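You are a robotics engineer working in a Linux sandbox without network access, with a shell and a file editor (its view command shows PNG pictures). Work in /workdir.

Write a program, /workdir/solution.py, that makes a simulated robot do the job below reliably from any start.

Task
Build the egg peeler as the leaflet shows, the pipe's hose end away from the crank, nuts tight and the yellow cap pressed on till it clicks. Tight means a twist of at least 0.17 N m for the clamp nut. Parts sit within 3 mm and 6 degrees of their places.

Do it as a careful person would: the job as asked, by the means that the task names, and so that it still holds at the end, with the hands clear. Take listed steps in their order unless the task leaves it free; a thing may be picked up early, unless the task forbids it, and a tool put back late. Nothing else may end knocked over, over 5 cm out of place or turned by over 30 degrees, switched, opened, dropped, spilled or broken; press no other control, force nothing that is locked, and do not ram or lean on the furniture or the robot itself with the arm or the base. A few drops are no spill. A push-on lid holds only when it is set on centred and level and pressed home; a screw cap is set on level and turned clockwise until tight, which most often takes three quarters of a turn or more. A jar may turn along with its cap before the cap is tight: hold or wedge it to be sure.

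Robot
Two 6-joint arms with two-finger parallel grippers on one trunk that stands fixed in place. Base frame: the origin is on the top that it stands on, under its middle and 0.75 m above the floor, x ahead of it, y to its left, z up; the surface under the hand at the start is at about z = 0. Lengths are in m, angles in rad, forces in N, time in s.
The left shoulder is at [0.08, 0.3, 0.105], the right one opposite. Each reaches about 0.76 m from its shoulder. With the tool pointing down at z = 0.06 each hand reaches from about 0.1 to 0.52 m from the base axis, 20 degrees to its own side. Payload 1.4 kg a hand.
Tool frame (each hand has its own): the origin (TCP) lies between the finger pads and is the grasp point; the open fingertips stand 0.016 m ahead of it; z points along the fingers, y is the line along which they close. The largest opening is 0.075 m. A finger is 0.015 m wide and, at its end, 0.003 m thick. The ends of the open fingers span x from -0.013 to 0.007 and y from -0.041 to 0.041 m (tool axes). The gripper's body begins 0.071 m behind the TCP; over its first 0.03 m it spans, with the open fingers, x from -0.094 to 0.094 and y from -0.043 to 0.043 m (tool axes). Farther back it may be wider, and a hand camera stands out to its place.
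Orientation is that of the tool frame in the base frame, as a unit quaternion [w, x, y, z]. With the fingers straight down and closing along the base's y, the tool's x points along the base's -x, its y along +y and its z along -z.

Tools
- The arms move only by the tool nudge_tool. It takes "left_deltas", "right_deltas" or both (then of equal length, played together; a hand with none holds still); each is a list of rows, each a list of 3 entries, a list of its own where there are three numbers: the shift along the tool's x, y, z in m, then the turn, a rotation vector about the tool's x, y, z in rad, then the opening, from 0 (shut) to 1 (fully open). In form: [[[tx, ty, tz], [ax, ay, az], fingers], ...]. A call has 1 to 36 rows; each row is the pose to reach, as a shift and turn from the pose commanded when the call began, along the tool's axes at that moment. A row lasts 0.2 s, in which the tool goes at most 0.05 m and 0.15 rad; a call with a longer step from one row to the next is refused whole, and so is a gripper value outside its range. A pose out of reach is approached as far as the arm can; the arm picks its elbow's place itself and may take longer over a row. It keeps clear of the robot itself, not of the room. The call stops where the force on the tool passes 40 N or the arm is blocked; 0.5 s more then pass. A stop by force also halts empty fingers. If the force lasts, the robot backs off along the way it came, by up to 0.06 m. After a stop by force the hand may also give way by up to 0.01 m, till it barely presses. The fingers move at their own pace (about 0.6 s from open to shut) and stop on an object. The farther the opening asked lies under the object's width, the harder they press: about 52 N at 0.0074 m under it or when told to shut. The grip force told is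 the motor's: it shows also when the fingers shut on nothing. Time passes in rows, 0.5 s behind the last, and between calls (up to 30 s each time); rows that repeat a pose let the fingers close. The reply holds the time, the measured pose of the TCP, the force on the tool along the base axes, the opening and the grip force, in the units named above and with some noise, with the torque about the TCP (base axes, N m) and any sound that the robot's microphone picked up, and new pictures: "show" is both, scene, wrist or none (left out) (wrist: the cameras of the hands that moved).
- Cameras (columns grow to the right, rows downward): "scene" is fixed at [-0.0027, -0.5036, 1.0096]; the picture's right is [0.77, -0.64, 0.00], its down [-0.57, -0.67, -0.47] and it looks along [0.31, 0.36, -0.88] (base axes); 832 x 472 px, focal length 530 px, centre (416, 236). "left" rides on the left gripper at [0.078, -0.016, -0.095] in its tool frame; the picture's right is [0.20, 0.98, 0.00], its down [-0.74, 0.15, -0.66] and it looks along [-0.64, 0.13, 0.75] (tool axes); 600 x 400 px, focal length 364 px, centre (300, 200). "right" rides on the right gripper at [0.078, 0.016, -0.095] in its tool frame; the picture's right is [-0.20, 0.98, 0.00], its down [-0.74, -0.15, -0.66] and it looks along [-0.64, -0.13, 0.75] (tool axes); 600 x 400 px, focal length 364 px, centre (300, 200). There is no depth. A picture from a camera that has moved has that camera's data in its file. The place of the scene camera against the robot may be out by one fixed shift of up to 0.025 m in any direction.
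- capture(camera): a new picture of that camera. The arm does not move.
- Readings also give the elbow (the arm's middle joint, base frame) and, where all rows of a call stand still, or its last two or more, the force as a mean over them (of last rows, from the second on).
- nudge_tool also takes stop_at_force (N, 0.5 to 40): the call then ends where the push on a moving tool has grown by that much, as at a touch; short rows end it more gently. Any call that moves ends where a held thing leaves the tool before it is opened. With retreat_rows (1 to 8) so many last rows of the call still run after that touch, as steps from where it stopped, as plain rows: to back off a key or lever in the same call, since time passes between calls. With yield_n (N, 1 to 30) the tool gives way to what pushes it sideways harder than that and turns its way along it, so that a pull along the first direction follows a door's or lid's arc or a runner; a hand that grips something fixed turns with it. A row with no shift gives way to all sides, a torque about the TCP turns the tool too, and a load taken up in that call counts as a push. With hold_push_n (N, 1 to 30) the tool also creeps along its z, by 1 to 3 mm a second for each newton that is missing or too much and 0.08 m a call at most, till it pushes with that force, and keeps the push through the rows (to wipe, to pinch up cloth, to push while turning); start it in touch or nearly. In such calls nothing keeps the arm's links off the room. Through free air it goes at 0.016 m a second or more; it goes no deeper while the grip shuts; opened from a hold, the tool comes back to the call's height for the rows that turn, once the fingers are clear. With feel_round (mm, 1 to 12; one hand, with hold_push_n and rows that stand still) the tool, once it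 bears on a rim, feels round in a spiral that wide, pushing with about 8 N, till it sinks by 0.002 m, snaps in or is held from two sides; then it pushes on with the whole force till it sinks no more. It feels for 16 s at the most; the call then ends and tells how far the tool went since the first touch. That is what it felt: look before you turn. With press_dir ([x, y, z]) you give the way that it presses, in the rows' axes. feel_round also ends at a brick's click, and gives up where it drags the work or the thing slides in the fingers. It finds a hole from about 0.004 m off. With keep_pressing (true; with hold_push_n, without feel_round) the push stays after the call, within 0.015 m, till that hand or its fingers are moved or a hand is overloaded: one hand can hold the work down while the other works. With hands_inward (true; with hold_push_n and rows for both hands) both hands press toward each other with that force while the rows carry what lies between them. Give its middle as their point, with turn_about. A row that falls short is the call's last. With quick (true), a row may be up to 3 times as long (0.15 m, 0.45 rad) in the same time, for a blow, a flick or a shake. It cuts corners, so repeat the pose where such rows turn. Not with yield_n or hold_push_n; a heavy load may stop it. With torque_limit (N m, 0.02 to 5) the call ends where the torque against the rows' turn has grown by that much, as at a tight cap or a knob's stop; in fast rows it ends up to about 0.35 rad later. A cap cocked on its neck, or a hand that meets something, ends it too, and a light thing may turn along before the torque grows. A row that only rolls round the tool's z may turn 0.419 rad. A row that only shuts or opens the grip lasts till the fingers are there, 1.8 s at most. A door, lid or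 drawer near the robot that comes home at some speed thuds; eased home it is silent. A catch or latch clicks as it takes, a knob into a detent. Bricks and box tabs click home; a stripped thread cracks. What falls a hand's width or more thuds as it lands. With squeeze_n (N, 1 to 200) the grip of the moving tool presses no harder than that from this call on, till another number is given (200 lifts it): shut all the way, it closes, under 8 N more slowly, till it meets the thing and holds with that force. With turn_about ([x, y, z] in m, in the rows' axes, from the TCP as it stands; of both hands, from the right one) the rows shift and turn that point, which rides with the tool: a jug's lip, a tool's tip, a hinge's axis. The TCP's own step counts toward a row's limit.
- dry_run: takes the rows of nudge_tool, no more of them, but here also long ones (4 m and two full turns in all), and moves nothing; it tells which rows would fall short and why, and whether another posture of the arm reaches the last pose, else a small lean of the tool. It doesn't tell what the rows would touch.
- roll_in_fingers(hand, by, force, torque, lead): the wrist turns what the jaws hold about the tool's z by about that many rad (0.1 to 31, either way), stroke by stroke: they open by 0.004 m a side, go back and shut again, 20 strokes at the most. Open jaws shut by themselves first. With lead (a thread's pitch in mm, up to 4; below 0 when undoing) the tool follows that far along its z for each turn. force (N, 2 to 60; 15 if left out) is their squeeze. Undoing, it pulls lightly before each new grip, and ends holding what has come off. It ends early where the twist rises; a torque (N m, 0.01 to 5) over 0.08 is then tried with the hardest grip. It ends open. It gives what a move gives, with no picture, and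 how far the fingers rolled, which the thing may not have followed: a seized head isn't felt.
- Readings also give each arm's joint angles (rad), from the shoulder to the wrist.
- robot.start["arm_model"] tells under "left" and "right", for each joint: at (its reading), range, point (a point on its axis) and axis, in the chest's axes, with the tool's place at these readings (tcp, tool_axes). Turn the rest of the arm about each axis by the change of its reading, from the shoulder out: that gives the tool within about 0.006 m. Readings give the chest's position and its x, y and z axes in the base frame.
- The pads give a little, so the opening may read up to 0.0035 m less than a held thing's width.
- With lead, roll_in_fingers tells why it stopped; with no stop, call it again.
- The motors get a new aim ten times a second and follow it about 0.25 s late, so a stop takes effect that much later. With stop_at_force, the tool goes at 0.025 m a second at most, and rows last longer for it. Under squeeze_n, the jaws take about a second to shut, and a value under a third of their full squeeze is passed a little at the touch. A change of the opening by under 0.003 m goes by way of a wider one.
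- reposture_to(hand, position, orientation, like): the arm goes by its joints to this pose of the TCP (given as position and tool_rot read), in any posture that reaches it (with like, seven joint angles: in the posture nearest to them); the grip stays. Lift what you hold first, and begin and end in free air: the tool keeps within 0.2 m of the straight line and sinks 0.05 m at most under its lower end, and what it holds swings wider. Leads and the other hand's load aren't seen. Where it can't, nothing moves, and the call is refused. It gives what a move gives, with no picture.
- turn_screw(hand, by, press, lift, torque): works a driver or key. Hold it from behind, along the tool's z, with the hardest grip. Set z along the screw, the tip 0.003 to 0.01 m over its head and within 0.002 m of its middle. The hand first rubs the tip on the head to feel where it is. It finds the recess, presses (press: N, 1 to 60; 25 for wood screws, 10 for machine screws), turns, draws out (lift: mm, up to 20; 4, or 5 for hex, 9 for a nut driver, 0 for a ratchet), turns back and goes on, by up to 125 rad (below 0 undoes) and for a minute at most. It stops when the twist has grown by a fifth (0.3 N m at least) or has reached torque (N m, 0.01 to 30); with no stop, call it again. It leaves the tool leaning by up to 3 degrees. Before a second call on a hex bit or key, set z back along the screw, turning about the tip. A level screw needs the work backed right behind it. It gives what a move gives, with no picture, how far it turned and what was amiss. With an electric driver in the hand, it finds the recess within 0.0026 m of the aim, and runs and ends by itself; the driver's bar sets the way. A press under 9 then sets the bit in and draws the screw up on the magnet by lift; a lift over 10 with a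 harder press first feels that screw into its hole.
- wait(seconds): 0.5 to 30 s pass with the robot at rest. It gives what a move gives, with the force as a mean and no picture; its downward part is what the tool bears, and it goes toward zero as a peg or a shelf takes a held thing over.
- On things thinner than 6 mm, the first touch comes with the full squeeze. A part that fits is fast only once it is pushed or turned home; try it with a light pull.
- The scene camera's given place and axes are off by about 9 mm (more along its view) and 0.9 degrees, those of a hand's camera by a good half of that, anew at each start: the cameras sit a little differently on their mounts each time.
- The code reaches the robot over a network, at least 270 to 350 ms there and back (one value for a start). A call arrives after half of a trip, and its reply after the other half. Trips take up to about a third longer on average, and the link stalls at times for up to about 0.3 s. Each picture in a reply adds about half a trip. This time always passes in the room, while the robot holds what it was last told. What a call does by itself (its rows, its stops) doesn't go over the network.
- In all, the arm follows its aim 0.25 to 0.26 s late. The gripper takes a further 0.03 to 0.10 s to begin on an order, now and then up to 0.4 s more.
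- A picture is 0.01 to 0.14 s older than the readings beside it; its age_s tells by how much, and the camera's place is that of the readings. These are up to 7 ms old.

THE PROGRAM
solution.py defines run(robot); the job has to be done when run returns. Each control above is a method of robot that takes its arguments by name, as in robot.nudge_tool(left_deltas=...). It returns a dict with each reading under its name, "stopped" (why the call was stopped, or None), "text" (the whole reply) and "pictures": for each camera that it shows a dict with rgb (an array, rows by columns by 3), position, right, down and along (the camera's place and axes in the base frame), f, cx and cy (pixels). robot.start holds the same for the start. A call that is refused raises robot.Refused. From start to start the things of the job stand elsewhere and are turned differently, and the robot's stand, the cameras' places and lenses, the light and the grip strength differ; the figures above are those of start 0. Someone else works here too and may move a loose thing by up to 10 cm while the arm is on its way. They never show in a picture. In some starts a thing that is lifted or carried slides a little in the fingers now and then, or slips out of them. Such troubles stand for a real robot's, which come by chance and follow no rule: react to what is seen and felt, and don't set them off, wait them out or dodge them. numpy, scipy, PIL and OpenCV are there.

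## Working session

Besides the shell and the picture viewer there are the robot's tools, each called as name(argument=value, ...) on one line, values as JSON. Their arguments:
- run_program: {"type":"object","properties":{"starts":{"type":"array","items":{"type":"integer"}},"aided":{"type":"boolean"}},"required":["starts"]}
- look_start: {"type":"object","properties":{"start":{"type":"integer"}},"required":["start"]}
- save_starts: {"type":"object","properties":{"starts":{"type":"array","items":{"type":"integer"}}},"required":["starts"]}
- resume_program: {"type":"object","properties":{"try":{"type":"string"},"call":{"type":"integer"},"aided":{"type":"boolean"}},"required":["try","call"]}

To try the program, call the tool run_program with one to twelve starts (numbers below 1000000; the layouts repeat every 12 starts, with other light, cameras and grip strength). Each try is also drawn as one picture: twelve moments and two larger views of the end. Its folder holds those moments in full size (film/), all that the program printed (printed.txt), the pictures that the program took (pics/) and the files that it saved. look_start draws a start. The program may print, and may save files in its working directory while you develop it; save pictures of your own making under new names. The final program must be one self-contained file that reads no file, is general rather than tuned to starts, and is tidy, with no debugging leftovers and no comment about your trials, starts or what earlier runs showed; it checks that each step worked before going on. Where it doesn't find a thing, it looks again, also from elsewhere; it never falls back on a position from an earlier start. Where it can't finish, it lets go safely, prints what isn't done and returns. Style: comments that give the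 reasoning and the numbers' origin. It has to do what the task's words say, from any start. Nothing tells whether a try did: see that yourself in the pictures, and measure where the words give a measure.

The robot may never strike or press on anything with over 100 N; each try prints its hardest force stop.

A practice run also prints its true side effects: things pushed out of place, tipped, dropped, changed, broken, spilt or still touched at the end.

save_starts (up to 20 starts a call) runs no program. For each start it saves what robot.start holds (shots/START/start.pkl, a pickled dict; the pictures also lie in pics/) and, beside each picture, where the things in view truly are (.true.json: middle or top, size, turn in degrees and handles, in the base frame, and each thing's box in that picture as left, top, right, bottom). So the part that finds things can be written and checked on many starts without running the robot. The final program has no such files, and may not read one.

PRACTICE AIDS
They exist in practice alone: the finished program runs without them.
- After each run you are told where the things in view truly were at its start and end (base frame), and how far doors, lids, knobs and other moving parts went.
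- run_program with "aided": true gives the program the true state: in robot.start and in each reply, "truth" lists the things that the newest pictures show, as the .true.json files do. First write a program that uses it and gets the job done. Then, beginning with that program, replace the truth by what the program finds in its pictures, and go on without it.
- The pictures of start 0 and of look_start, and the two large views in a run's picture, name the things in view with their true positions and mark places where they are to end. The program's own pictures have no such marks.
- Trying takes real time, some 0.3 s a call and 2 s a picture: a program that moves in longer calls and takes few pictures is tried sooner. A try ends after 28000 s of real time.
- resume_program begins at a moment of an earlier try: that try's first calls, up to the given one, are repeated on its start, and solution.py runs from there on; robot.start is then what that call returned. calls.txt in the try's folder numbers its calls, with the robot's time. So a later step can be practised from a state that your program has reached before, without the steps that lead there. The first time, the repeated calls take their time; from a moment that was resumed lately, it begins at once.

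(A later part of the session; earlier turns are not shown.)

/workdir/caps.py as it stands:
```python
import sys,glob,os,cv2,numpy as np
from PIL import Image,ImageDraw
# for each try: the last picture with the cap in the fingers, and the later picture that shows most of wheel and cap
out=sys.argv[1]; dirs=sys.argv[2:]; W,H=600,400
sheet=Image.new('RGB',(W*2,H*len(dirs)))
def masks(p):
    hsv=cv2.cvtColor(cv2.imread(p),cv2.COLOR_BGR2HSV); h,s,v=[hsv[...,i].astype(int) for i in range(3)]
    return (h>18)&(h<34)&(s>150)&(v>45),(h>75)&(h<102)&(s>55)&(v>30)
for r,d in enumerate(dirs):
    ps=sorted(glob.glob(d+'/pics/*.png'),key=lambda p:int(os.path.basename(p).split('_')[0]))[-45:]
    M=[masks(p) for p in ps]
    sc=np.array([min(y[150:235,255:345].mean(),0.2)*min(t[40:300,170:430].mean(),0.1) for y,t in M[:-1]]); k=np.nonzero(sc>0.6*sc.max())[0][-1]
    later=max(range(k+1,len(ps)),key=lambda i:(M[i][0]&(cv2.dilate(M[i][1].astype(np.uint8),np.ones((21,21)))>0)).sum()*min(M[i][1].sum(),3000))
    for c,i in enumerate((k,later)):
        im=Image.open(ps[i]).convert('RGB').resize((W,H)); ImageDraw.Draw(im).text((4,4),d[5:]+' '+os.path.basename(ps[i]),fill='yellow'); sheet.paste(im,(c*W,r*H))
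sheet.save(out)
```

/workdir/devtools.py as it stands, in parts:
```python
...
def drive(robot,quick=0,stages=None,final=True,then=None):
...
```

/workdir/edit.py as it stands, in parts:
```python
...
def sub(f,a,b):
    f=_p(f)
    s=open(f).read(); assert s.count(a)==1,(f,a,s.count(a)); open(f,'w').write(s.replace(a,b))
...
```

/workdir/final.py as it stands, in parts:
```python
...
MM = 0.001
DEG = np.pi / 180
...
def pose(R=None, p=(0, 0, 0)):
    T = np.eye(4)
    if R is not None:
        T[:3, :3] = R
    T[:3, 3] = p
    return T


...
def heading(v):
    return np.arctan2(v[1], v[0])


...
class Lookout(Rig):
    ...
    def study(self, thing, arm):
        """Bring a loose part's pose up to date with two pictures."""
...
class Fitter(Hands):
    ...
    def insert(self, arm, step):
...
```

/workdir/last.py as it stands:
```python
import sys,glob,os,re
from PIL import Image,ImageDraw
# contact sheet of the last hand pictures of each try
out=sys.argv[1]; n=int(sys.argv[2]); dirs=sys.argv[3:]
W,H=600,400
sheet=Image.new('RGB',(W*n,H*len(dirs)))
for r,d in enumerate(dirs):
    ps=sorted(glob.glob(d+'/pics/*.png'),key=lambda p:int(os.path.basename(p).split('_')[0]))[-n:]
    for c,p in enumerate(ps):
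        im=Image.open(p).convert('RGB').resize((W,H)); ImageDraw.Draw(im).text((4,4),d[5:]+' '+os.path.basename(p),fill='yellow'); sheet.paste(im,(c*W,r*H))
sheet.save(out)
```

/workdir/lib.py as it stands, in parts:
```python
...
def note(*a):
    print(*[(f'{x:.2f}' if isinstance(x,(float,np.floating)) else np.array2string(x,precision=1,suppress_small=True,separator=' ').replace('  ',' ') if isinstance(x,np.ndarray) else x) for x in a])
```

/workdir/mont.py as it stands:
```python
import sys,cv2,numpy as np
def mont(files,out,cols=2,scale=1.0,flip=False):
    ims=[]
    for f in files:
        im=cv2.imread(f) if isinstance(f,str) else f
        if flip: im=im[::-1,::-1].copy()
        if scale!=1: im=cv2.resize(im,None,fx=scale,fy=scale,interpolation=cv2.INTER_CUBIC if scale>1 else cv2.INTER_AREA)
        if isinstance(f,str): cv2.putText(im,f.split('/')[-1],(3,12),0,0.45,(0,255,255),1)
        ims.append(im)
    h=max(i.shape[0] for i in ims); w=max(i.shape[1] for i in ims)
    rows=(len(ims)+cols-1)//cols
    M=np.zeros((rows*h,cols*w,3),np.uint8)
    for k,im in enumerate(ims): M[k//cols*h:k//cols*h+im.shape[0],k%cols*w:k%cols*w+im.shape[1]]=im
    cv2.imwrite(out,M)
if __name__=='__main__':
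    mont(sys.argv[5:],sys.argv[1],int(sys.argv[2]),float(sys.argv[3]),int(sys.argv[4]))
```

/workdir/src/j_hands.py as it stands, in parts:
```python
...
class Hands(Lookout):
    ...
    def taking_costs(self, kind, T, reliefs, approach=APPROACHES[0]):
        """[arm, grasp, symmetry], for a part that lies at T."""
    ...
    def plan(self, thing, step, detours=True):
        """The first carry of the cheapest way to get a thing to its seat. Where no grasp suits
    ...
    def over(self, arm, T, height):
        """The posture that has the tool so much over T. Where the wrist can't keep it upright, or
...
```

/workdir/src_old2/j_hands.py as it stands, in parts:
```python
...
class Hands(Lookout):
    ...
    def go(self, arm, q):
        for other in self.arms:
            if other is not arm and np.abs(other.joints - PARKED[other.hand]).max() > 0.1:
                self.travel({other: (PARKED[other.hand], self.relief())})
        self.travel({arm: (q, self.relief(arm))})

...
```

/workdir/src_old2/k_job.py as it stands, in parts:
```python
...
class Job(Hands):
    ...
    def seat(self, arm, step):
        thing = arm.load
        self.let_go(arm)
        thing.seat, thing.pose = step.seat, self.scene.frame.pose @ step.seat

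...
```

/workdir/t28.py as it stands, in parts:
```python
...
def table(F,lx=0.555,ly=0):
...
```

```bash
cd /workdir; P=runs/040_start102/pics; python mont.py /tmp/a.png 3 0.7 1 $P/055_left.png $P/059_left.png $P/062_left.png $P/068_right.png $P/073_left.png $P/078_right.png $P/083_left.png $P/090_right.png $P/096_left.png $P/101_right.png $P/107_left.png $P/113_right.png; cat src/g_reach.py
```

```text
# ---------------------------------------------------------------- room for the gripper

FULL_GAP = 0.075
PAD_MIDDLE = 2 * MM  # near their tips, the middle of the pads lies so far along the tool's -x


def points_along(lines, step):
    """Points at most `step` apart on lines that are given by their corners, all in mm."""
    legs = [np.array(leg, float) for line in lines for leg in zip(line, line[1:])]
    points = np.vstack([np.linspace(a, b, int(np.linalg.norm(a - b) / step) + 2) for a, b in legs])
    return np.unique(points, axis=0) * MM


TIP_POINTS = points_along([[FINGER_TIP[k] for k in line] for line in ((4, 0, 1, 5), (6, 2, 3, 7))], 3.5)
# Toward its root a finger flares out along -x in a hollow curve, and thickens to 20 mm.
ROOT_POINTS = points_along([[(-30, 0, -12), (-52, 2, -33), (-72, 3, -44), (-93, 4, -53)],
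                            [(-30, 7.4, -12), (-52, 15, -33), (-72, 20, -44), (-93, 24, -53)],
                            [(-58, 10, -36), (-93, 14, -53)], [(-12, 7.4, -12), (-38, 26, -66)],
                            [(6.2, 0, -12), (6.4, 0, -66)], [(6.2, 7.4, -12), (6.4, 30, -66)],
                            [(6.2, 4, -26), (6.4, 10, -66)], [(6.2, 9, -33), (6.4, 20, -66)]], 7)
# The plate that the fingers run on, the wrist behind it, and the camera's box on its bracket for either hand.
BODY_POINTS = np.vstack(
    [MM * np.array([*itertools.product(np.linspace(-92, 4, 7), np.linspace(-42, 42, 6), [-70]),
                    *itertools.product((-84, -44, -10), (-32, 32), (-110, -150, -195)),
                    *itertools.product((10, 28, 46, 64), (-8, 8), [-112])])]
    + [apply(camera_mount(hand), MM * np.array([*itertools.product((-12, 12), (-12, 0, 12), (-4, -28))]))
       for hand in HANDS])


def placed(tools, points):
    tools = np.float32(tools)
    return np.float32(points) @ np.swapaxes(tools[..., :3, :3], -1, -2) + tools[..., None, :3, 3]


def clearance(relief, tools, gap, widen, load=None):
    """How high the gripper and its load are over all that stands within `widen` mm of them.
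    Where its points are sparser, the relief is widened further to close the gaps."""
    found = [relief.clearance(placed(tools, BODY_POINTS), widen + 8)]
    for side in BOTH:
        finger = tools.copy()
        finger[..., :3, 3] += tools[..., :3, 1] * side * np.asarray(gap)[..., None] / 2
        found += [relief.clearance(placed(finger, TIP_POINTS * [1, side, 1]), widen),
                  relief.clearance(placed(finger, ROOT_POINTS * [1, side, 1]), widen + 2)]
    if load is not None:
        found.append(relief.clearance(placed(tools, load), widen + 2))
    return np.min(found, axis=0)


def arm_clearance(relief, hand, q):
    """The same for the wrist's joints and the lower half of the forearm, taken as 5 cm thick all round."""
    _, elbow, pitch, wrist = np.moveaxis(skeleton(hand, q), -2, 0)
    return relief.clearance(np.stack([wrist, pitch, 0.6 * pitch + 0.4 * elbow], -2), 50) - 0.05


def motor_clearance(relief, hand, q, widen=0):
    """And for the wrist's middle motor, which is 62 mm thick and stands out by 105 mm along its axis."""
    outward = -(turns(2, q[..., 0]) @ turns(1, q[..., 1:4].sum(-1)))[..., None, :3, 0]
    return relief.clearance(skeleton(hand, q)[..., 3:, :] + outward * [[0.06], [0.09]], 34 + widen) - 0.036


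def from_rod(X, a, b):
    """The distances of points [..., n, 3] from the line between a and b [..., 3]."""
    X, along = X - np.asarray(a)[..., None, :], np.subtract(b, a)[..., None, :]
    share = np.clip((X * along).sum(-1) / (along ** 2).sum(-1), 0, 1)
    return np.linalg.norm(X - share[..., None] * along, axis=-1)


# The robot keeps its hands off itself by a coarse model of its own. Balls on the left hand (place
# and radius) and rods for the foot plate, the mast and its base (ends and radius), fitted to where
# its dry runs begin to refuse poses, agree with that within 8 mm.
HAND_BALLS = MM * np.array([(x, y * side, z, radius) for side in BOTH for x, y, z, radius
                            in ((-4, 37, 0, 0), (-6, 48, -59, 7), (-65, 35, -64, 20))]
                           + [(81, -19, -111, 7), (-42, 0, -141, 19)])
FIXED_RODS = MM * np.array([(60, 229, 33, 60, 371, 33, 56), (0, 0, -50, 0, 0, 49, 60), (0, 0, 0, 0, 0, 900, 25)])


def crowding(hand, q):
    """How much nearer than is comfortable (m) the arm is to the robot's other parts and to itself."""
    shoulder, elbow, pitch, wrist = np.moveaxis(skeleton(hand, q), -2, 0)
    X = placed(tool_pose(hand, q), HAND_BALLS[:, :3] * [1, SIDE[hand], 1])
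    mirrored = np.stack([X[..., 0], np.abs(X[..., 1]), X[..., 2]], -1)
    gaps = [from_rod(mirrored, rod[:3], rod[3:6]) - rod[6] for rod in FIXED_RODS]
    gaps.append(from_rod(X, shoulder, elbow) - 0.055)  # its own upper arm
    forearm = np.linalg.norm(np.linspace(elbow, pitch, 7)[..., :2], axis=-1).min(0)
    return np.max([(HAND_BALLS[:, 3] + 4 * MM - np.min(gaps, axis=0)).max(-1), 0.075 - forearm,
                   0.095 - np.linalg.norm(wrist[..., :2], axis=-1)], axis=0)


# ---------------------------------------------------------------- grasps

# A pinch is a line through a part on which the pads can close: a point of it (mm), its
# direction, the part's width there, a cost for being off centre or less firm, and how much
# wider than the part the fingers come.
Pinch = namedtuple("Pinch", "centre axis width cost spare")


def pinches(axis, width, centres, cost=0.0, spare=9):
    first = np.array(centres[0])
    return [Pinch(c, axis, width, cost + 0.025 * np.linalg.norm(c - first), spare) for c in centres]


PINCHES = {
    PAN: pinches(EY, 54, [(x, 0, 5) for x in (0, -14, 14, -28, 28)]),
    BLOCK: pinches(EX, 17.9, [(0, y, z) for y in (0, -6, 6) for z in (4, -4)])
    + pinches(EX, 17.9, [(0, y, 4) for y in (-27, 27)], 1.5) + pinches(EY, 16.6, [(0, 0, 5)], 1.2, 5),
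    DRIVE: pinches(EY, 24, [(x, 0, 0) for x in (8, -6, 22, -20, 36)]),
    IDLER: pinches(EY, 24, [(x, 0, 0) for x in (4, -10, 18, -24, 32)]),
    CLAMP: pinches(EX, 7.7, [(0, 0, z) for z in (4, 11, 19)])
    + pinches(EY, 22.6, [(0, 0, z) for z in (4, 16, 26)], 2) + pinches(EZ, 8.3, [(0, 24, -16)], 3)
    + pinches(EX, 17.8, [(0, 30, -13)], 2.5),
    NUT: pinches(EY, 22.8, [(0, 0, 0)]) + pinches(EZ, 14, [(0, 0, 0)], 2),
    GUARD: pinches(EY, 3.8, [(x, 0, 10) for x in (0, -14, 14, -28, 28)])
    + pinches(EZ, 41.6, [(x, 0, 0) for x in (0, 20, 40)], 1),
    SPACER: pinches(EY, 22, [(0, 0, z) for z in (3, 0, 7)]),
    WHEEL: pinches(EY, 23.8, [(0, 0, z) for z in (5, 7, 9)]) + pinches(EZ, 8, [(-30, 0, -6)], 3),
    CAP: pinches(EY, 19.8, [(0, 0, 1)]),
    PIPE: pinches(EY, 12, [(x, 0, 0) for x in (-12, 2, -26, 16, -40)]),
}


class Grasps:
    """All ways to hold a kind of part: tool poses in its frame, as [grasp, symmetry]. The same
    grasp may be taken under one symmetry and given up under another."""

    TILTS = np.arange(0, 360, 10) * DEG

    def __init__(self, kind):
        found = []
        for pinch in PINCHES[kind]:
            for spin, side in itertools.product(self._spins(kind), BOTH):
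                y = side * pinch.axis
                x = across(y)[0]
                fan = spin @ pose(np.c_[x, y, np.cross(x, y)], np.array(pinch.centre) * MM) @ turns(1, self.TILTS)
                for back, cost in ((4, 0), (8, 0.25), (11, 0.8)):  # the tips reach 16 mm less that past the pinch
                    found += [(T, pinch.width * MM, pinch.spare * MM, pinch.cost + cost)
                              for T in fan @ shift(PAD_MIDDLE, 0, -back * MM) if self._fits(kind, T, pinch)]
        tools, self.width, self.spare, self.cost = map(np.array, zip(*found))
        angles = np.arange(0, 360, 15) * DEG
        spins = [np.eye(4)] if kind.spin is None else turns(int(kind.spin.argmax()), angles)
        twins = kind.twins[:1] if kind is NUT else kind.twins  # its thread only takes one way up
        self.symmetries = np.array([spin @ twin for twin in twins for spin in spins])
        self.tools = self.symmetries @ tools[:, None]

    @staticmethod
    def _spins(kind):
        """The wheel's hub is round, but its handle makes each way of closing on it another grasp."""
        return turns(2, np.arange(0, 180, 15) * DEG) if kind is WHEEL else [np.eye(4)]

    @staticmethod
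    def _fits(kind, T, pinch):
        """Whether the gripper misses the part; its fingers have to pass the wheel's handle widely."""
        strays = [(x, y, 0) for x in BOTH for y in (0, 3, 6)] if kind is WHEEL else [(0, 0, 0)]
        offsets = (np.array(strays)[:, None] * [2, 1, 0] + EY * (pinch.width + pinch.spare) / 2) * MM
        finger = np.vstack(np.vstack([TIP_POINTS, ROOT_POINTS[::2]]) + offsets)
        points = np.vstack([finger, finger * [1, -1, 1], BODY_POINTS])
        return kind.shape.depth(apply(T, points)).max() < -1.2 * MM


GRASPS = {kind: Grasps(kind) for kind in PARTS}


def grasp_costs(arm, T, tools, gaps, relief, rise, lenient=False):
    """What it costs this arm to have its tool at T @ tools [grasp, symmetry], opened by gaps
    [grasp]; infinite where the hand has no room, or can't also be `rise` higher. Plans pay
    dearly for using up their margins; with a part in the fingers already, even less will do."""
    least_room, least_clearance = (0.005, -2.5 * MM) if lenient else (0.025, -1 * MM)
    cost = np.full(tools.shape[:2], np.inf)
    up = T[2, :3] @ tools[..., :3, :3]
    index = np.argwhere((up[..., 2] < 0.1 * lenient - 0.55) & (np.abs(up[..., 1]) < 0.55))
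    tools = T @ tools[tuple(index.T)]
    room = np.full(len(tools), np.inf)
    for raised in (shift(z=rise), np.eye(4)):
        q = arm.joints_for(raised @ tools)
        room = np.minimum(np.minimum(room, ease(q)), ease(joint_angles(arm.hand, raised @ tools)) + 0.02)
        index, tools, room, q = (a[room > least_room] for a in (index, tools, room, q))
    gap = gaps[index[:, 0]]
    free = np.minimum(clearance(relief, tools, gap, 0), motor_clearance(relief, arm.hand, q))
    index, tools, room, q, gap, free = (a[free > least_clearance] for a in (index, tools, room, q, gap, free))
    tight = sum(clearance(relief, tools, gap, widen) < above * MM for widen, above in ((2, 2), (5, 3.5)))
    margins = 0.7 * tight + 2.5 * (free < 1.2 * MM) + 2.5 * (free < 0) + 3 * (room < 0.05)
    crowded = np.maximum(crowding(arm.hand, q) + 0.008, 0)
    margins += 2 * (crowding(arm.hand, arm.joints_for(shift(z=0.025) @ tools)) > -4 * MM)  # on the way down
    cost[tuple(index.T)] = (margins + 10 * np.maximum(0.2 - room, 0) + 2 * (1 + tools[:, 2, 2])
                            + 6 * tools[:, 2, 1] ** 2 + np.where(crowded < 0.024, 250 * crowded, np.inf)
                            + 100 * np.clip(-arm_clearance(relief, arm.hand, q), 0, 0.03) + arm.reluctance(tools))
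    return cost
```

View /tmp/a.png

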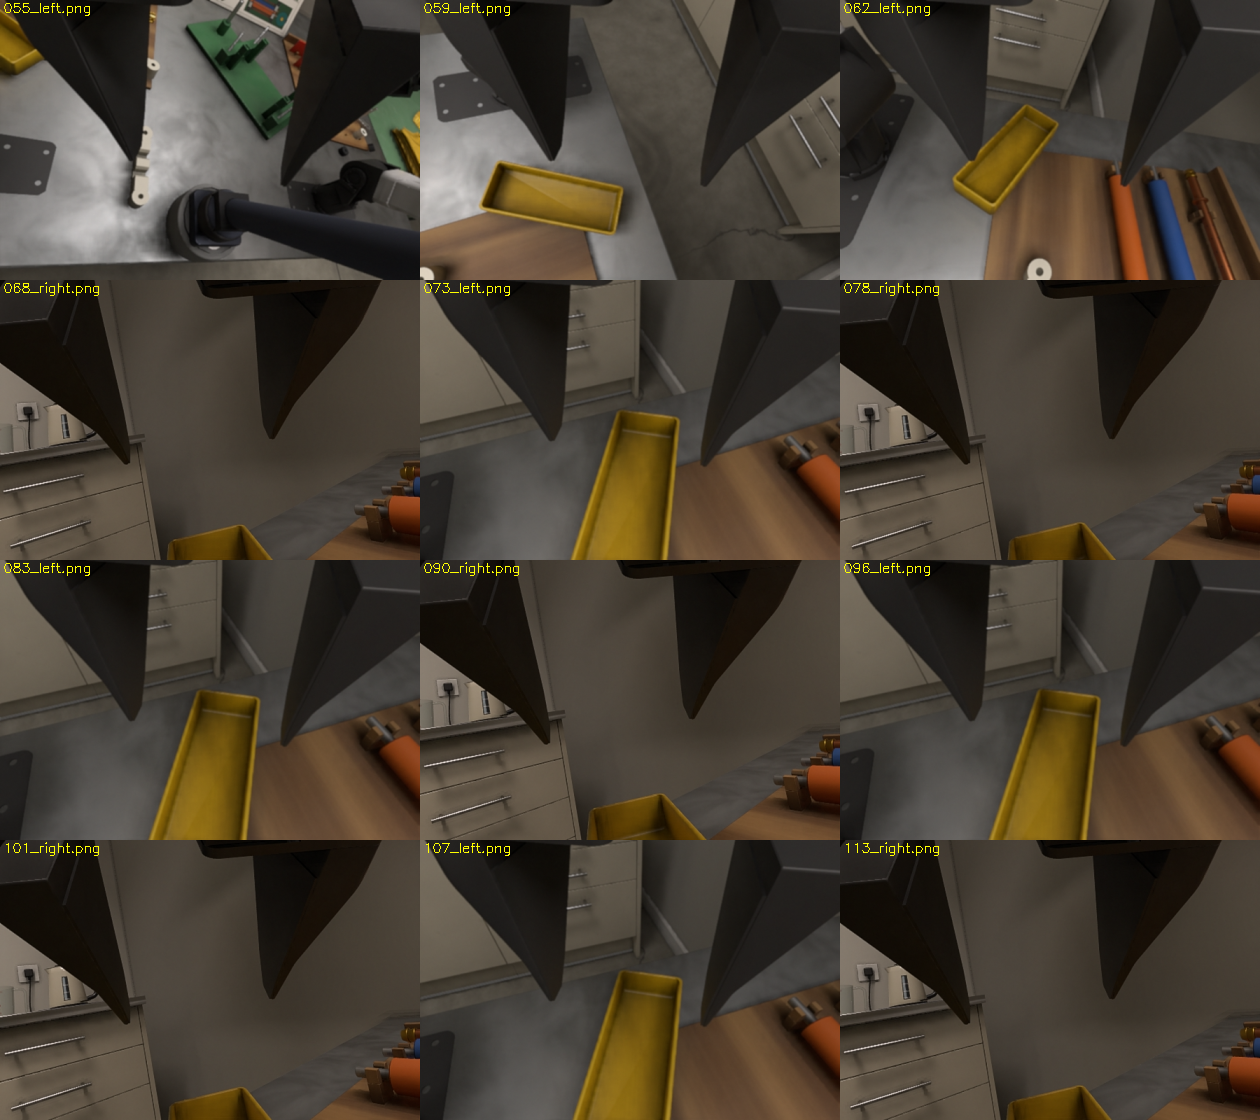

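```bash
cd /workdir; cat > e040.txt <<'EOF'
103: peeler frame middle [0.343, 0.161, 0.053], turned -176.0 degrees; shell pan middle [0.384, 0.165, 0.03], turned 5.0 degrees; bearing block middle [0.467, 0.171, 0.063], turned -175.0 degrees; bearing block middle [0.297, 0.157, 0.063], turned -175.0 degrees; drive roller middle [0.368, 0.177, 0.063], turned -175.0 degrees; idle roller middle [0.379, 0.151, 0.063], turned -175.0 degrees; spray pipe middle [0.397, 0.165, 0.132], turned -176.0 degrees; bearing clamp middle [0.469, 0.171, 0.108], turned -176.0 degrees; side guard middle [0.379, 0.199, 0.081], turned 4.0 degrees; bearing clamp middle [0.298, 0.157, 0.108], turned 5.0 degrees; side guard middle [0.386, 0.129, 0.081], turned -175.0 degrees; crank wheel middle [0.229, 0.166, 0.094], turned -176.0 degrees; clamp nut middle [0.471, 0.124, 0.093], turned 24.0 degrees; clamp nut middle [0.295, 0.205, 0.093], turned -37.0 degrees; clamp nut middle [0.302, 0.111, 0.093], turned 169.0 degrees; clamp nut middle [0.464, 0.217, 0.093], turned -53.0 degrees
104: peeler frame middle [0.321, 0.164, 0.053], turned -89.0 degrees; shell pan middle [0.32, 0.204, 0.03], turned -89.0 degrees; bearing block middle [0.318, 0.288, 0.063], turned 91.0 degrees; bearing block middle [0.321, 0.119, 0.063], turned 91.0 degrees; drive roller middle [0.307, 0.19, 0.063], turned -89.0 degrees; idle roller middle [0.332, 0.201, 0.063], turned -89.0 degrees; spray pipe middle [0.319, 0.218, 0.132], turned -89.0 degrees; bearing clamp middle [0.318, 0.288, 0.108], turned -89.0 degrees; side guard middle [0.355, 0.206, 0.081], turned -89.0 degrees; bearing clamp middle [0.321, 0.119, 0.108], turned 91.0 degrees; side guard middle [0.285, 0.204, 0.081], turned -89.0 degrees; crank wheel middle [0.31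, 0.051, 0.094], turned -92.0 degrees; clamp nut middle [0.271, 0.288, 0.093], turned 126.0 degrees; clamp nut middle [0.365, 0.29, 0.093], turned -154.0 degrees; clamp nut middle [0.275, 0.118, 0.093], turned 149.0 degrees; clamp nut middle [0.369, 0.12, 0.093], turned -85.0 degrees
105: peeler frame middle [0.274, 0.076, 0.053], turned -88.0 degrees; shell pan middle [0.273, 0.116, 0.03], turned -88.0 degrees; bearing block middle [0.27, 0.201, 0.063], turned -88.0 degrees; bearing block middle [0.275, 0.03, 0.063], turned 92.0 degrees; drive roller middle [0.26, 0.102, 0.063], turned -89.0 degrees; idle roller middle [0.285, 0.113, 0.063], turned -89.0 degrees; spray pipe middle [0.274, 0.131, 0.132], turned -88.0 degrees; bearing clamp middle [0.272, 0.2, 0.108], turned -88.0 degrees; side guard middle [0.308, 0.117, 0.081], turned -88.0 degrees; bearing clamp middle [0.276, 0.031, 0.108], turned -89.0 degrees; side guard middle [0.238, 0.114, 0.081], turned -88.0 degrees; crank wheel middle [0.264, -0.038, 0.094], turned -88.0 degrees; clamp nut middle [0.229, 0.029, 0.093], turned 124.0 degrees; clamp nut middle [0.323, 0.032, 0.093], turned -32.0 degrees; clamp nut middle [0.318, 0.202, 0.093], turned -102.0 degrees; clamp nut middle [0.224, 0.199, 0.093], turned 108.0 degrees
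EOF
python ends.py e040.txt; wc -c runs/040_start10[345]/printed.txt; python caps.py /tmp/c.png runs/040_start10[345]; python last.py /tmp/l.png 2 runs/040_start10[345]; cat devtools.py; grep -n "reluctance" -A12 src/e_arm.py; grep -n "def approach" -A32 src/j_hands.py;  grep -n "def plan" -A28 src/j_hands.py; cat edit.py
```

```text
103 n 15 worst 1.5 block(1.3,0.8,0.0;1d) idle(1.4,-0.1,0.5;1d) pipe(1.0,0.2,0.0;-0d) guard(1.4,-0.0,-0.3;-0d) | unlisted ['spacer', 'spindle cap']
104 n 15 worst 1.2 pipe(1.0,-0.7,0.0;-0d) wheel(-0.3,-0.5,0.0;-3d) | unlisted ['spacer', 'spindle cap']
105 n 15 worst 1.6 idle(-0.6,-1.4,0.5;-1d) pipe(-0.3,1.1,0.0;0d) | unlisted ['spacer', 'spindle cap']
0 runs/040_start103/printed.txt
0 runs/040_start104/printed.txt
0 runs/040_start105/printed.txt
0 total
from lib import *
OFF={'drive roller':14,'idle roller':3.5,'spray pipe':-15.7}
def true_centre(th):
    k=th.kind; c={'bearing clamp':(0,0,12),'crank wheel':(0,0,10)}.get(k.name,(OFF.get(k.name,0),0,0)); return apply(th.pose,np.array(c)*MM)
def report(sc,TR):
    used=set(); out=[]
    for th in sc.things:
        if th.kind not in PARTS: out.append(f'{th.kind.name[:4]}{th.belief:.2f}@{th.place[0]*1000:.0f},{th.place[1]*1000:.0f},{heading(th.pose[:,0])/DEG:.0f}'); continue
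        c=true_centre(th); C=[(np.linalg.norm(c-t['centre']),i) for i,t in enumerate(TR) if t['name']==th.kind.name]
        d,i=min(C) if C else (9,-1); nm=th.kind.name.split()[-1][:4]
        if d<0.02: used.add(i); out.append(f'{nm}{th.belief:.2f}'+(f'({d*1000:.0f})' if d>0.004 else ''))
        else: out.append(f'!!{nm}{th.belief:.2f}@{c[0]*1000:.0f},{c[1]*1000:.0f},{c[2]*1000:.0f}')
    print('  ',' '.join(out)); print('   MISSED',[(t['name'],t['centre']) for i,t in enumerate(TR) if i not in used and t['name'] in KINDS and 'frame' not in t['name']],'lack',[k.name for k in sc.missing(PARTS)])
class Spy:
    """wraps the robot: keeps replies"""
    def __init__(s,r): s._r=r; s.start=r.start; s.Refused=r.Refused; s.log=[r.start]; s.n=0
    def __getattr__(s,n):
        f=getattr(s._r,n)
        def g(**kw):
            r=f(**kw); s.n+=n!='dry_run'; r['call']=(s.n,n,{k:v for k,v in kw.items() if 'deltas' not in k}); s.log.append(r); return r
        return g
import io
class _P(pickle.Pickler):
    def persistent_id(s,o):
        if isinstance(o,Kind): return ('k',o.name)
        if isinstance(o,Shape):
            for k in KINDS.values():
                if k.shape is o: return ('s',k.name)
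            for h,x in FITTED_TRAYS.items():
                if x is o: return ('t',h)
        if isinstance(o,(Spy,Fake)): return ('r',0)
        if isinstance(o,(View,Overhead,Relief)): return ('n',0)
class _U(pickle.Unpickler):
    def persistent_load(s,p): return {'k':lambda:KINDS[p[1]],'s':lambda:KINDS[p[1]].shape,'t':lambda:FITTED_TRAYS[p[1]],'r':lambda:s.robot,'n':lambda:None}[p[0]]()
def save_job(J,f):
    with open(f,'wb') as o: _P(o).dump(J)
def open_job(f,robot):
    with open(f,'rb') as o: u=_U(o); u.robot=robot; J=u.load()
    for a in J.arms: a.__dict__.setdefault('setbacks',[]); a.__dict__.setdefault('width',0.)
    for p in J.viewpoints.values(): p.__dict__.setdefault('freshness',np.ones(len(p.postures)))
    return J
def views_of(L,J):
    V=[]
    for r in L[1:]:
        for arm in J.arms:
            if arm.hand in r.get('pictures',{}): arm.read(r); V.append(View(r['pictures'][arm.hand],arm,arm.joints,arm.gap)); V[-1].n=r['call'][0]
    return V
import traceback
def short_trace(e):
    fr=traceback.extract_tb(e.__traceback__); print('EXC',repr(e)[:300],' < '.join(f'{f.name}:{f.lineno}' for f in fr[::-1][:5]),'|',fr[-1].line)
def resumed(robot,f,n):
    robot=Spy(robot); robot.n=n; J=open_job('/workdir/runs/'+f,robot); return robot,J
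def mark(J,name=None):
    save_job(J,f'job{J.robot.n}.pkl'); print('MARK',J.robot.n,name or '')
def last_truth(robot,name):
    for r in robot.log[::-1]:
        T=[t for t in r.get('truth',[]) if name in t['name']]
        if T: return [(t['centre'],t['yaw'],t.get('tilt')) for t in T]
def dump(robot): pickle.dump(robot.log,open('log.pkl','wb'))
import lib, copy as _copy
class Spy2(Spy):
    """also snapshots the job at every picture, keeps pictures as JPEG, logs notes to a file"""
    job=None
    def __getattr__(s,n):
        f=getattr(s._r,n)
        def g(**kw):
            r=f(**kw); s.n+=n!='dry_run'; q=dict(r); q['call']=(s.n,n,{k:(v if 'deltas' not in k else (len(v),v[-1])) for k,v in kw.items()}); s.t=r.get('t',getattr(s,'t',0))
            if r.get('pictures'):
                q['pictures']={h:dict(p,rgb=cv2.imencode('.jpg',p['rgb'],[cv2.IMWRITE_JPEG_QUALITY,96,cv2.IMWRITE_JPEG_SAMPLING_FACTOR,cv2.IMWRITE_JPEG_SAMPLING_FACTOR_444])[1]) for h,p in r['pictures'].items()}
                J=_copy.copy(s.job); J.viewpoints={}; J.pictures=None; J.sightings=[]; b=io.BytesIO(); _P(b).dump(J); q['job']=b.getvalue()
            if r.get('heard') or (r.get('stopped') and 'torque' not in r['stopped'] and 'amount asked' not in r['stopped']): lib.note('   !',r.get('heard') or '',(r.get('stopped') or '')[:150])
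            q['aims']={a.hand:a.aim for a in s.job.arms}; q['rows']={k:v for k,v in kw.items() if 'deltas' in k}; s.write(q); s.last=r; return r
        return g
    def write(s,q):
        with open('log.pkl','ab') as f: pickle.dump(q,f)
ALLSTEPS=[st for steps in STAGES for st in steps]
_pid=_P.persistent_id; _pl=_U.persistent_load
_P.persistent_id=lambda s,o: ('st',ALLSTEPS.index(o)) if isinstance(o,Step) else _pid(s,o)
_U.persistent_load=lambda s,p: ALLSTEPS[p[1]] if p[0]=='st' else _pl(s,p)
def state(L,n,back=0):
    """job and views at the last picture call <= n"""
    r=[r for r in L[1:] if 'job' in r and r['call'][0]<=n][-1-back]; u=_U(io.BytesIO(r['job'])); u.robot=None; J=u.load(); V=[]
    for arm in J.arms:
        arm.read(r)
        if arm.hand in r['pictures']: V.append(View(dict(r['pictures'][arm.hand],rgb=cv2.imdecode(r['pictures'][arm.hand]['rgb'],1)),arm,arm.joints,arm.gap))
    J.reply=r
    return J,V
def load_log(run):
    f=open(glob.glob(f'/workdir/runs/{run}/log.pkl')[0],'rb'); L=[]
    while True:
        try: L.append(pickle.load(f))
        except Exception: return L[0] if isinstance(L[0],list) else L
def drive(robot,quick=0,stages=None,final=True,then=None):
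    spy=Spy2(robot); out=open('notes.txt','w',buffering=1); brief=[]; lib.QUICK=quick
    def note_(*a):
        s=' '.join((f'{x:.2f}' if isinstance(x,(float,np.floating)) else '['+' '.join(f'{y:.1f}' for y in x)+']' if isinstance(x,np.ndarray) else str(x)) for x in a)
        out.write(f'{spy.n} {spy.__dict__.get("t",0):.0f} {s}\n')
        if a[0]=='TROUBLE': brief.append(f'{spy.n}:{str(a[1])[:70]}')
    lib.note=note_; t0=time.time()
    J=spy.job=Job(spy); spy.write({k:v for k,v in robot.start.items() if k!='pictures'})
    try:
        J.survey(); note_('SURVEYED',[(t.kind.name.split()[-1],int(t.place[0]*1000),int(t.place[1]*1000),round(t.belief,2)) for t in J.scene.things],'lack',[k.name for k in J.scene.missing(PARTS)])
        for i,steps in enumerate(STAGES):
        if then: then(J)
    except Exception as e:
        short_trace(e); out.write(traceback.format_exc())
    try:
        J.stand_clear()
        if final:
            for k in range(2): J.look_at(around(apply(J.scene.frame.pose,FRAME.shape.body),0.02),J.arms)
            J.park(J.arms)
    except Exception as e: short_trace(e)
    print('done',len(J.done),'calls',spy.n,'t',spy.t,'real',int(time.time()-t0),'|',' | '.join(brief)[:600])
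102:    def reluctance(self, tools):
103-        """A cost for poses within some 3 cm and 15 degrees of one that has failed, or under it."""
104-        cost = np.zeros(len(tools))
105-        for T in self.setbacks:
106-            scale = np.array([[0.37, 0.37, 0.37, size] for size in (0.03, 0.03, 0.15)])
107-            apart = (((tools - T)[:, :3] / scale) ** 2).sum((1, 2))
108-            cost += 5 * np.exp(-apart)
109-        return cost
110-
111-    @property
112-    def grips(self):
113-        """Whether shut fingers have anything between them; the thinnest part is 3.8 mm."""
114-        return self.gap > 1.2 * MM
236:    def approach(self, thing, step):
237-        """Study a part, hover over it, and settle on a carry that the robot can make, and on the
238-        height from which the hand is to come down for it."""
239-        self.study(thing, self.plan(thing, step, False).arm)
240-        arm, doubted = None, False
241-        for _ in range(14):
242-            carry = self.plan(thing, step)
243-            T = thing.pose @ carry.grasp
244-            if not np.isfinite(carry.cost):
245-                if thing.kind.spin is None:
246-                    break
247-                thing.pose = thing.pose @ turn(thing.kind.spin, 6.5 * DEG)  # for grasps between those tried
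248-            elif carry.arm is not arm:
249-                arm = carry.arm
250-                arm.opening = 1.0
251-                self.go(arm, self.over(arm, T, 0.075))
252-                if self.inspect(thing, arm, 0.008) < 0.4 and not doubted:
253-                    self.study(thing, arm)
254-                    arm, doubted = None, True
255-            else:
256-                arm.opening = min((carry.width + carry.approach.spare * carry.spare) / FULL_GAP, 1)
257-                height = min(self.headroom(arm, T, [arm.opening * FULL_GAP]), 0.07)
258-                way = arm.joints_for(self.way_down(arm, T, height, not carry.approach.slant))
259-                if np.isfinite(way).all() and self.can_reach(arm, way):
260-                    return carry, height
261-                arm.setbacks.append(T)
262-        raise Awkward(thing)
263-
264-    def pick(self, thing, step):
265-        carry, height = self.approach(thing, step)
266-        arm = carry.arm
267-        note("PICK", thing.kind.name, arm.hand, carry.cost, thing.place / MM, carry.grasp[:3, 3] / MM, (thing.pose @ carry.grasp)[:3, 2] * 10, carry.stop is not None and carry.stop[:3, 3] / MM)
268-        self.grip(arm, arm.opening * FULL_GAP)  # up here, the fingers sweep nothing along as they narrow
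148:    def plan(self, thing, step, detours=True):
149-        """The first carry of the cheapest way to get a thing to its seat. Where no grasp suits
150-        both ends, that way leads over up to three stops on the table."""
151-        grasps, reliefs = GRASPS[thing.kind], [self.relief(arm, [thing]) for arm in self.arms]
152-        onward = np.array([self.seating_costs(arm, step, grasps.tools, grasps.width, relief).min(1)
153-                           for arm, relief in zip(self.arms, reliefs)])
154-        take = self.taking_costs(thing.kind, thing.pose, reliefs)[None]
155-        if (take[0].min(2) + onward).min() > onward.min() + 3:
156-            take = np.array([self.taking_costs(thing.kind, thing.pose, reliefs, way) for way in APPROACHES])
157-        first = take.min((0, 3)) + grasps.cost
158-        stops, via, regrasp = [], np.zeros(onward.shape, int), 3.5 + 1.5 * self.regrasps
159-        regrasp += 8 * (thing.kind is GUARD)  # stood on its edge, it easily falls over
160-        if detours and (first + onward).min() > first.min() + regrasp + (grasps.cost + onward).min() + 1:
161-            stops, ends = self.detours(thing)
162-            there = np.array([self.taking_costs(thing.kind, T, reliefs).min(2) for T in stops])
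163-            for _ in range(3 * bool(stops)):
164-                from_stop = regrasp + (there[ends] + grasps.cost + onward).min((1, 2))
165-                ways = np.concatenate([onward[None], there + from_stop[:, None, None]])
166-                via, onward = np.where(ways.argmin(0) > 0, ways.argmin(0), via), ways.min(0)
167-        a, k = np.unravel_index((first + onward).argmin(), first.shape)
168-        way, symmetry = np.unravel_index(take[:, a, k].argmin(), take[:, a, k].shape)
169-        grasp = grasps.tools[k, symmetry] @ slanted(APPROACHES[way], grasps.width[k])
170-        return Carry(first[a, k] + onward[a, k], self.arms[a], grasp, APPROACHES[way],
171-                     grasps.width[k], grasps.spare[k], [None, *stops][via[a, k]])
172-
173-    def over(self, arm, T, height):
174-        """The posture that has the tool so much over T. Where the wrist can't keep it upright, or
175-        the hand would near its own arm, that height is made by leaning the whole arm back."""
176-        limit = max(crowding(arm.hand, arm.joints_for(T)) + MM, -12 * MM)
def _p(f): return '/workdir/src/'+f if '/' not in f else '/workdir/'+f
def sub(f,a,b):
    f=_p(f)
    s=open(f).read(); assert s.count(a)==1,(f,a,s.count(a)); open(f,'w').write(s.replace(a,b))
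def between(f,a,b,new):
    f=_p(f); s=open(f).read(); i=s.index(a); j=s.index(b,i) if b else len(s); open(f,'w').write(s[:i]+new+s[j:])
```

View /tmp/l.png

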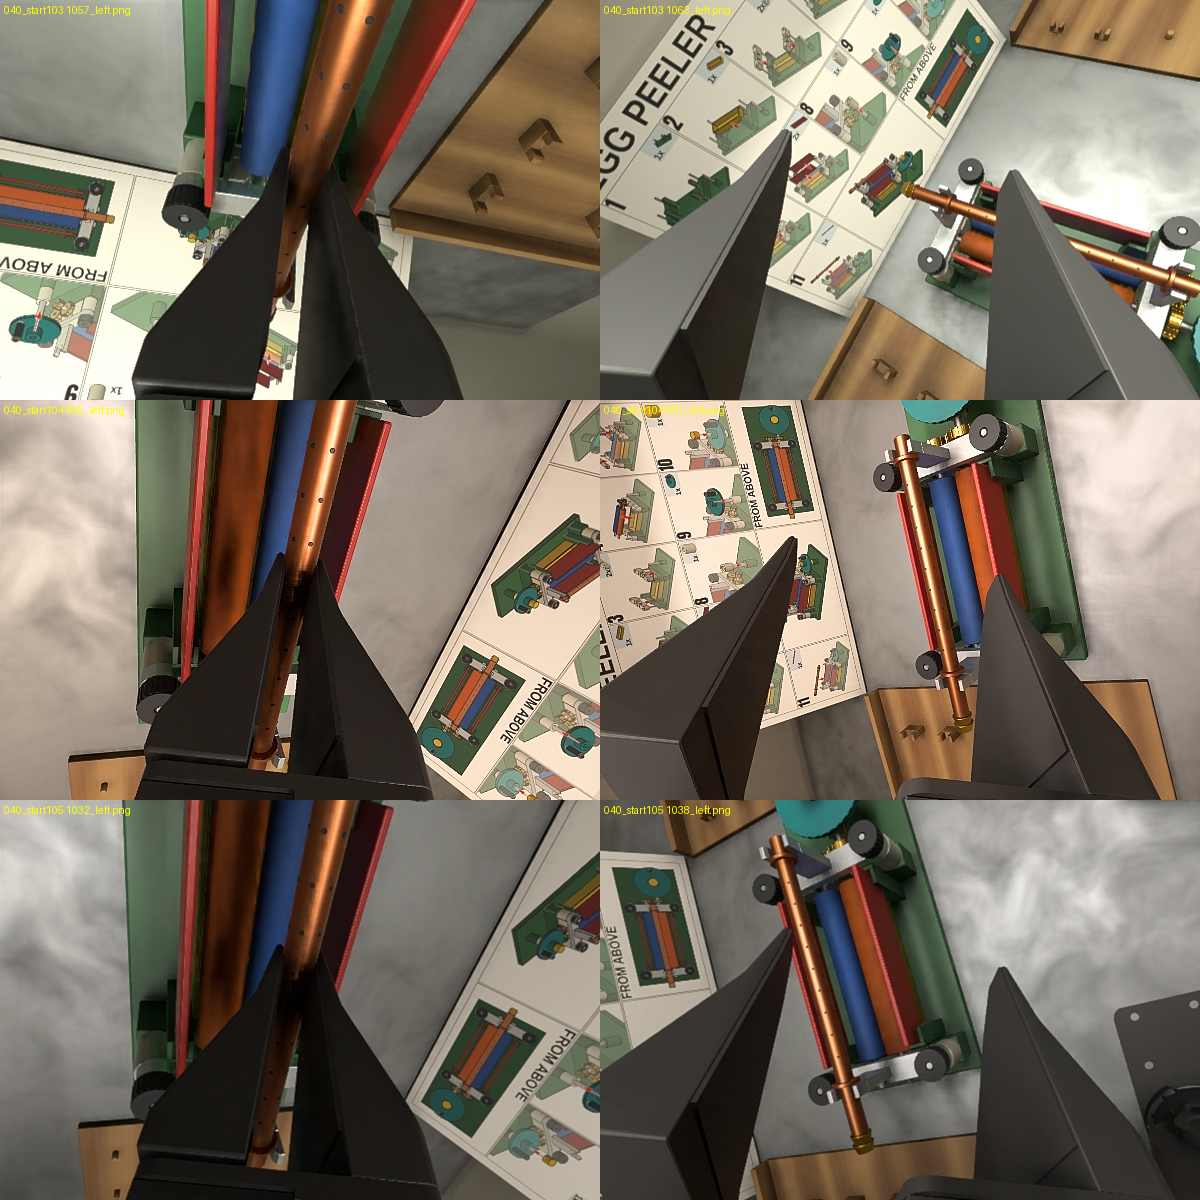

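View /tmp/c.png

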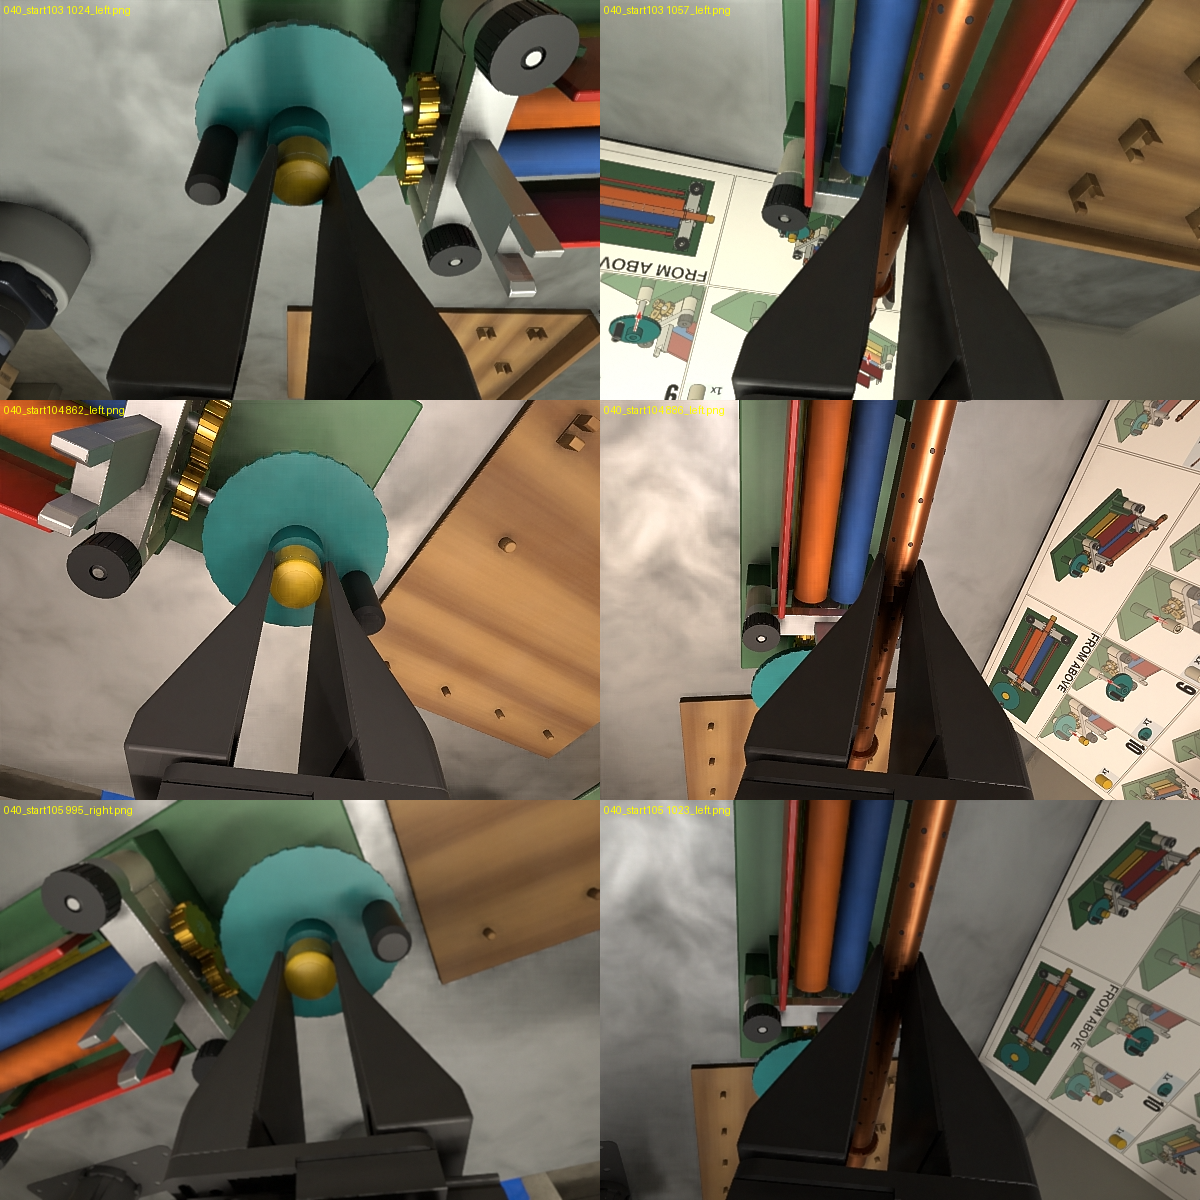

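```bash
cd /workdir; cp -r src src_old12; cat > e15.py <<'EOF'
from edit import *
sub('j_hands.py','''    def plan(self, thing, step, detours=True):
        """The first carry of the cheapest way to get a thing to its seat. Where no grasp suits
        both ends, that way leads over up to three stops on the table."""
''','''    def plan(self, thing, step, detours=True, shunned=None):
        """The first carry of the cheapest way to get a thing to its seat. Where no grasp suits
        both ends, that way leads over up to three stops on the table. A shunned arm only
        begins it if the other one hardly can."""
''')
sub('j_hands.py','''        take = self.taking_costs(thing.kind, thing.pose, reliefs)[None]
        if (take[0].min(2) + onward).min() > onward.min() + 3:
''','''        handicap = 20 * np.array([[arm is shunned] for arm in self.arms])
        take = self.taking_costs(thing.kind, thing.pose, reliefs)[None]
        if (take[0].min(2) + handicap + onward).min() > onward.min() + 3:
''')
sub('j_hands.py','''        first = take.min((0, 3)) + grasps.cost
''','''        first = take.min((0, 3)) + handicap + grasps.cost
''')
sub('j_hands.py','''        a, k = np.unravel_index((first + onward).argmin(), first.shape)
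''','''        note("PLAN", thing.kind.name, (first + onward).min(1), thing.place / MM, heading(thing.pose[:, 0]) / DEG)
        a, k = np.unravel_index((first + onward).argmin(), first.shape)
''')
sub('j_hands.py','''        height from which the hand is to come down for it."""
        self.study(thing, self.plan(thing, step, False).arm)
        arm, doubted = None, False
        for _ in range(14):
            carry = self.plan(thing, step)
''','''        height from which the hand is to come down for it. Each arm sees the part a little elsewhere,
        so each may find the other one better placed; the one that has said so first is shunned."""
        self.study(thing, self.plan(thing, step, False).arm)
        arm, shunned, doubted = None, None, False
        for _ in range(14):
            carry = self.plan(thing, step, shunned=shunned)
''')
sub('j_hands.py','''                arm = carry.arm
                arm.opening = 1.0
                self.go(arm, self.over(arm, T, 0.075))
''','''                arm, shunned = carry.arm, arm or shunned
                arm.opening = 1.0
                self.go(arm, self.over(arm, T, 0.075))
''')
EOF
python e15.py; cat > solution.py <<'EOF'
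import sys; sys.path.insert(0,'/workdir')
from devtools import *
def run(robot): drive(robot,quick=0,stages=[0],final=False)
EOF
```

```text
(no output)
```

run_program(starts=[102], aided=true)

```text
start 102: the program ran to its end; ended at 420 s after 126 calls; force stops 0; side effects: none; picture: runs/041_start102/film.png
truly, at the start (base frame, m): peeler frame middle [0.33, -0.121, 0.053], turned 38.0 degrees; shell pan middle [0.232, 0.314, 0.022], turned -120.0 degrees; bearing block middle [0.075, 0.094, 0.013], turned 90.0 degrees; bearing block middle [0.258, 0.138, 0.021], turned 167.0 degrees; drive roller middle [0.369, 0.208, 0.026], turned -90.0 degrees; idle roller middle [0.424, 0.219, 0.026], turned -90.0 degrees; spray pipe middle [0.481, 0.213, 0.028], turned -90.0 degrees; bearing clamp middle [0.305, -0.357, 0.04], turned 0.0 degrees; side guard middle [0.435, -0.37, 0.031], turned -90.0 degrees; bearing clamp middle [0.328, -0.529, 0.04], turned 141.0 degrees; side guard middle [0.49, -0.37, 0.031], turned -90.0 degrees; spacer middle [0.256, -0.497, 0.021], turned 134.0 degrees; crank wheel middle [0.45, -0.493, 0.028], turned 0.0 degrees; clamp nut middle [0.228, -0.552, 0.012], turned 84.0 degrees; clamp nut middle [0.18, -0.297, 0.007], turned -37.0 degrees; clamp nut middle [0.417, -0.574, 0.007], turned -3.0 degrees
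truly, at the end (base frame, m): peeler frame middle [0.33, -0.121, 0.053], turned 38.0 degrees; shell pan middle [0.298, -0.145, 0.03], turned 38.0 degrees; bearing block middle [0.075, 0.094, 0.013], turned 90.0 degrees; bearing block middle [0.258, 0.138, 0.021], turned 167.0 degrees; drive roller middle [0.369, 0.208, 0.026], turned -90.0 degrees; idle roller middle [0.424, 0.219, 0.026], turned -90.0 degrees; spray pipe middle [0.481, 0.213, 0.028], turned -90.0 degrees; bearing clamp middle [0.305, -0.357, 0.04], turned 0.0 degrees; side guard middle [0.435, -0.37, 0.031], turned -90.0 degrees; bearing clamp middle [0.328, -0.529, 0.04], turned 141.0 degrees; side guard middle [0.49, -0.37, 0.031], turned -90.0 degrees; spacer middle [0.256, -0.497, 0.021], turned 134.0 degrees; crank wheel middle [0.45, -0.493, 0.028], turned 0.0 degrees; clamp nut middle [0.228, -0.552, 0.012], turned 84.0 degrees; clamp nut middle [0.18, -0.297, 0.007], turned -37.0 degrees; clamp nut middle [0.417, -0.574, 0.007], turned -3.0 degrees
done 1 calls 124 t 419.9 real 394 | 78:the shell pan is not where it was
```

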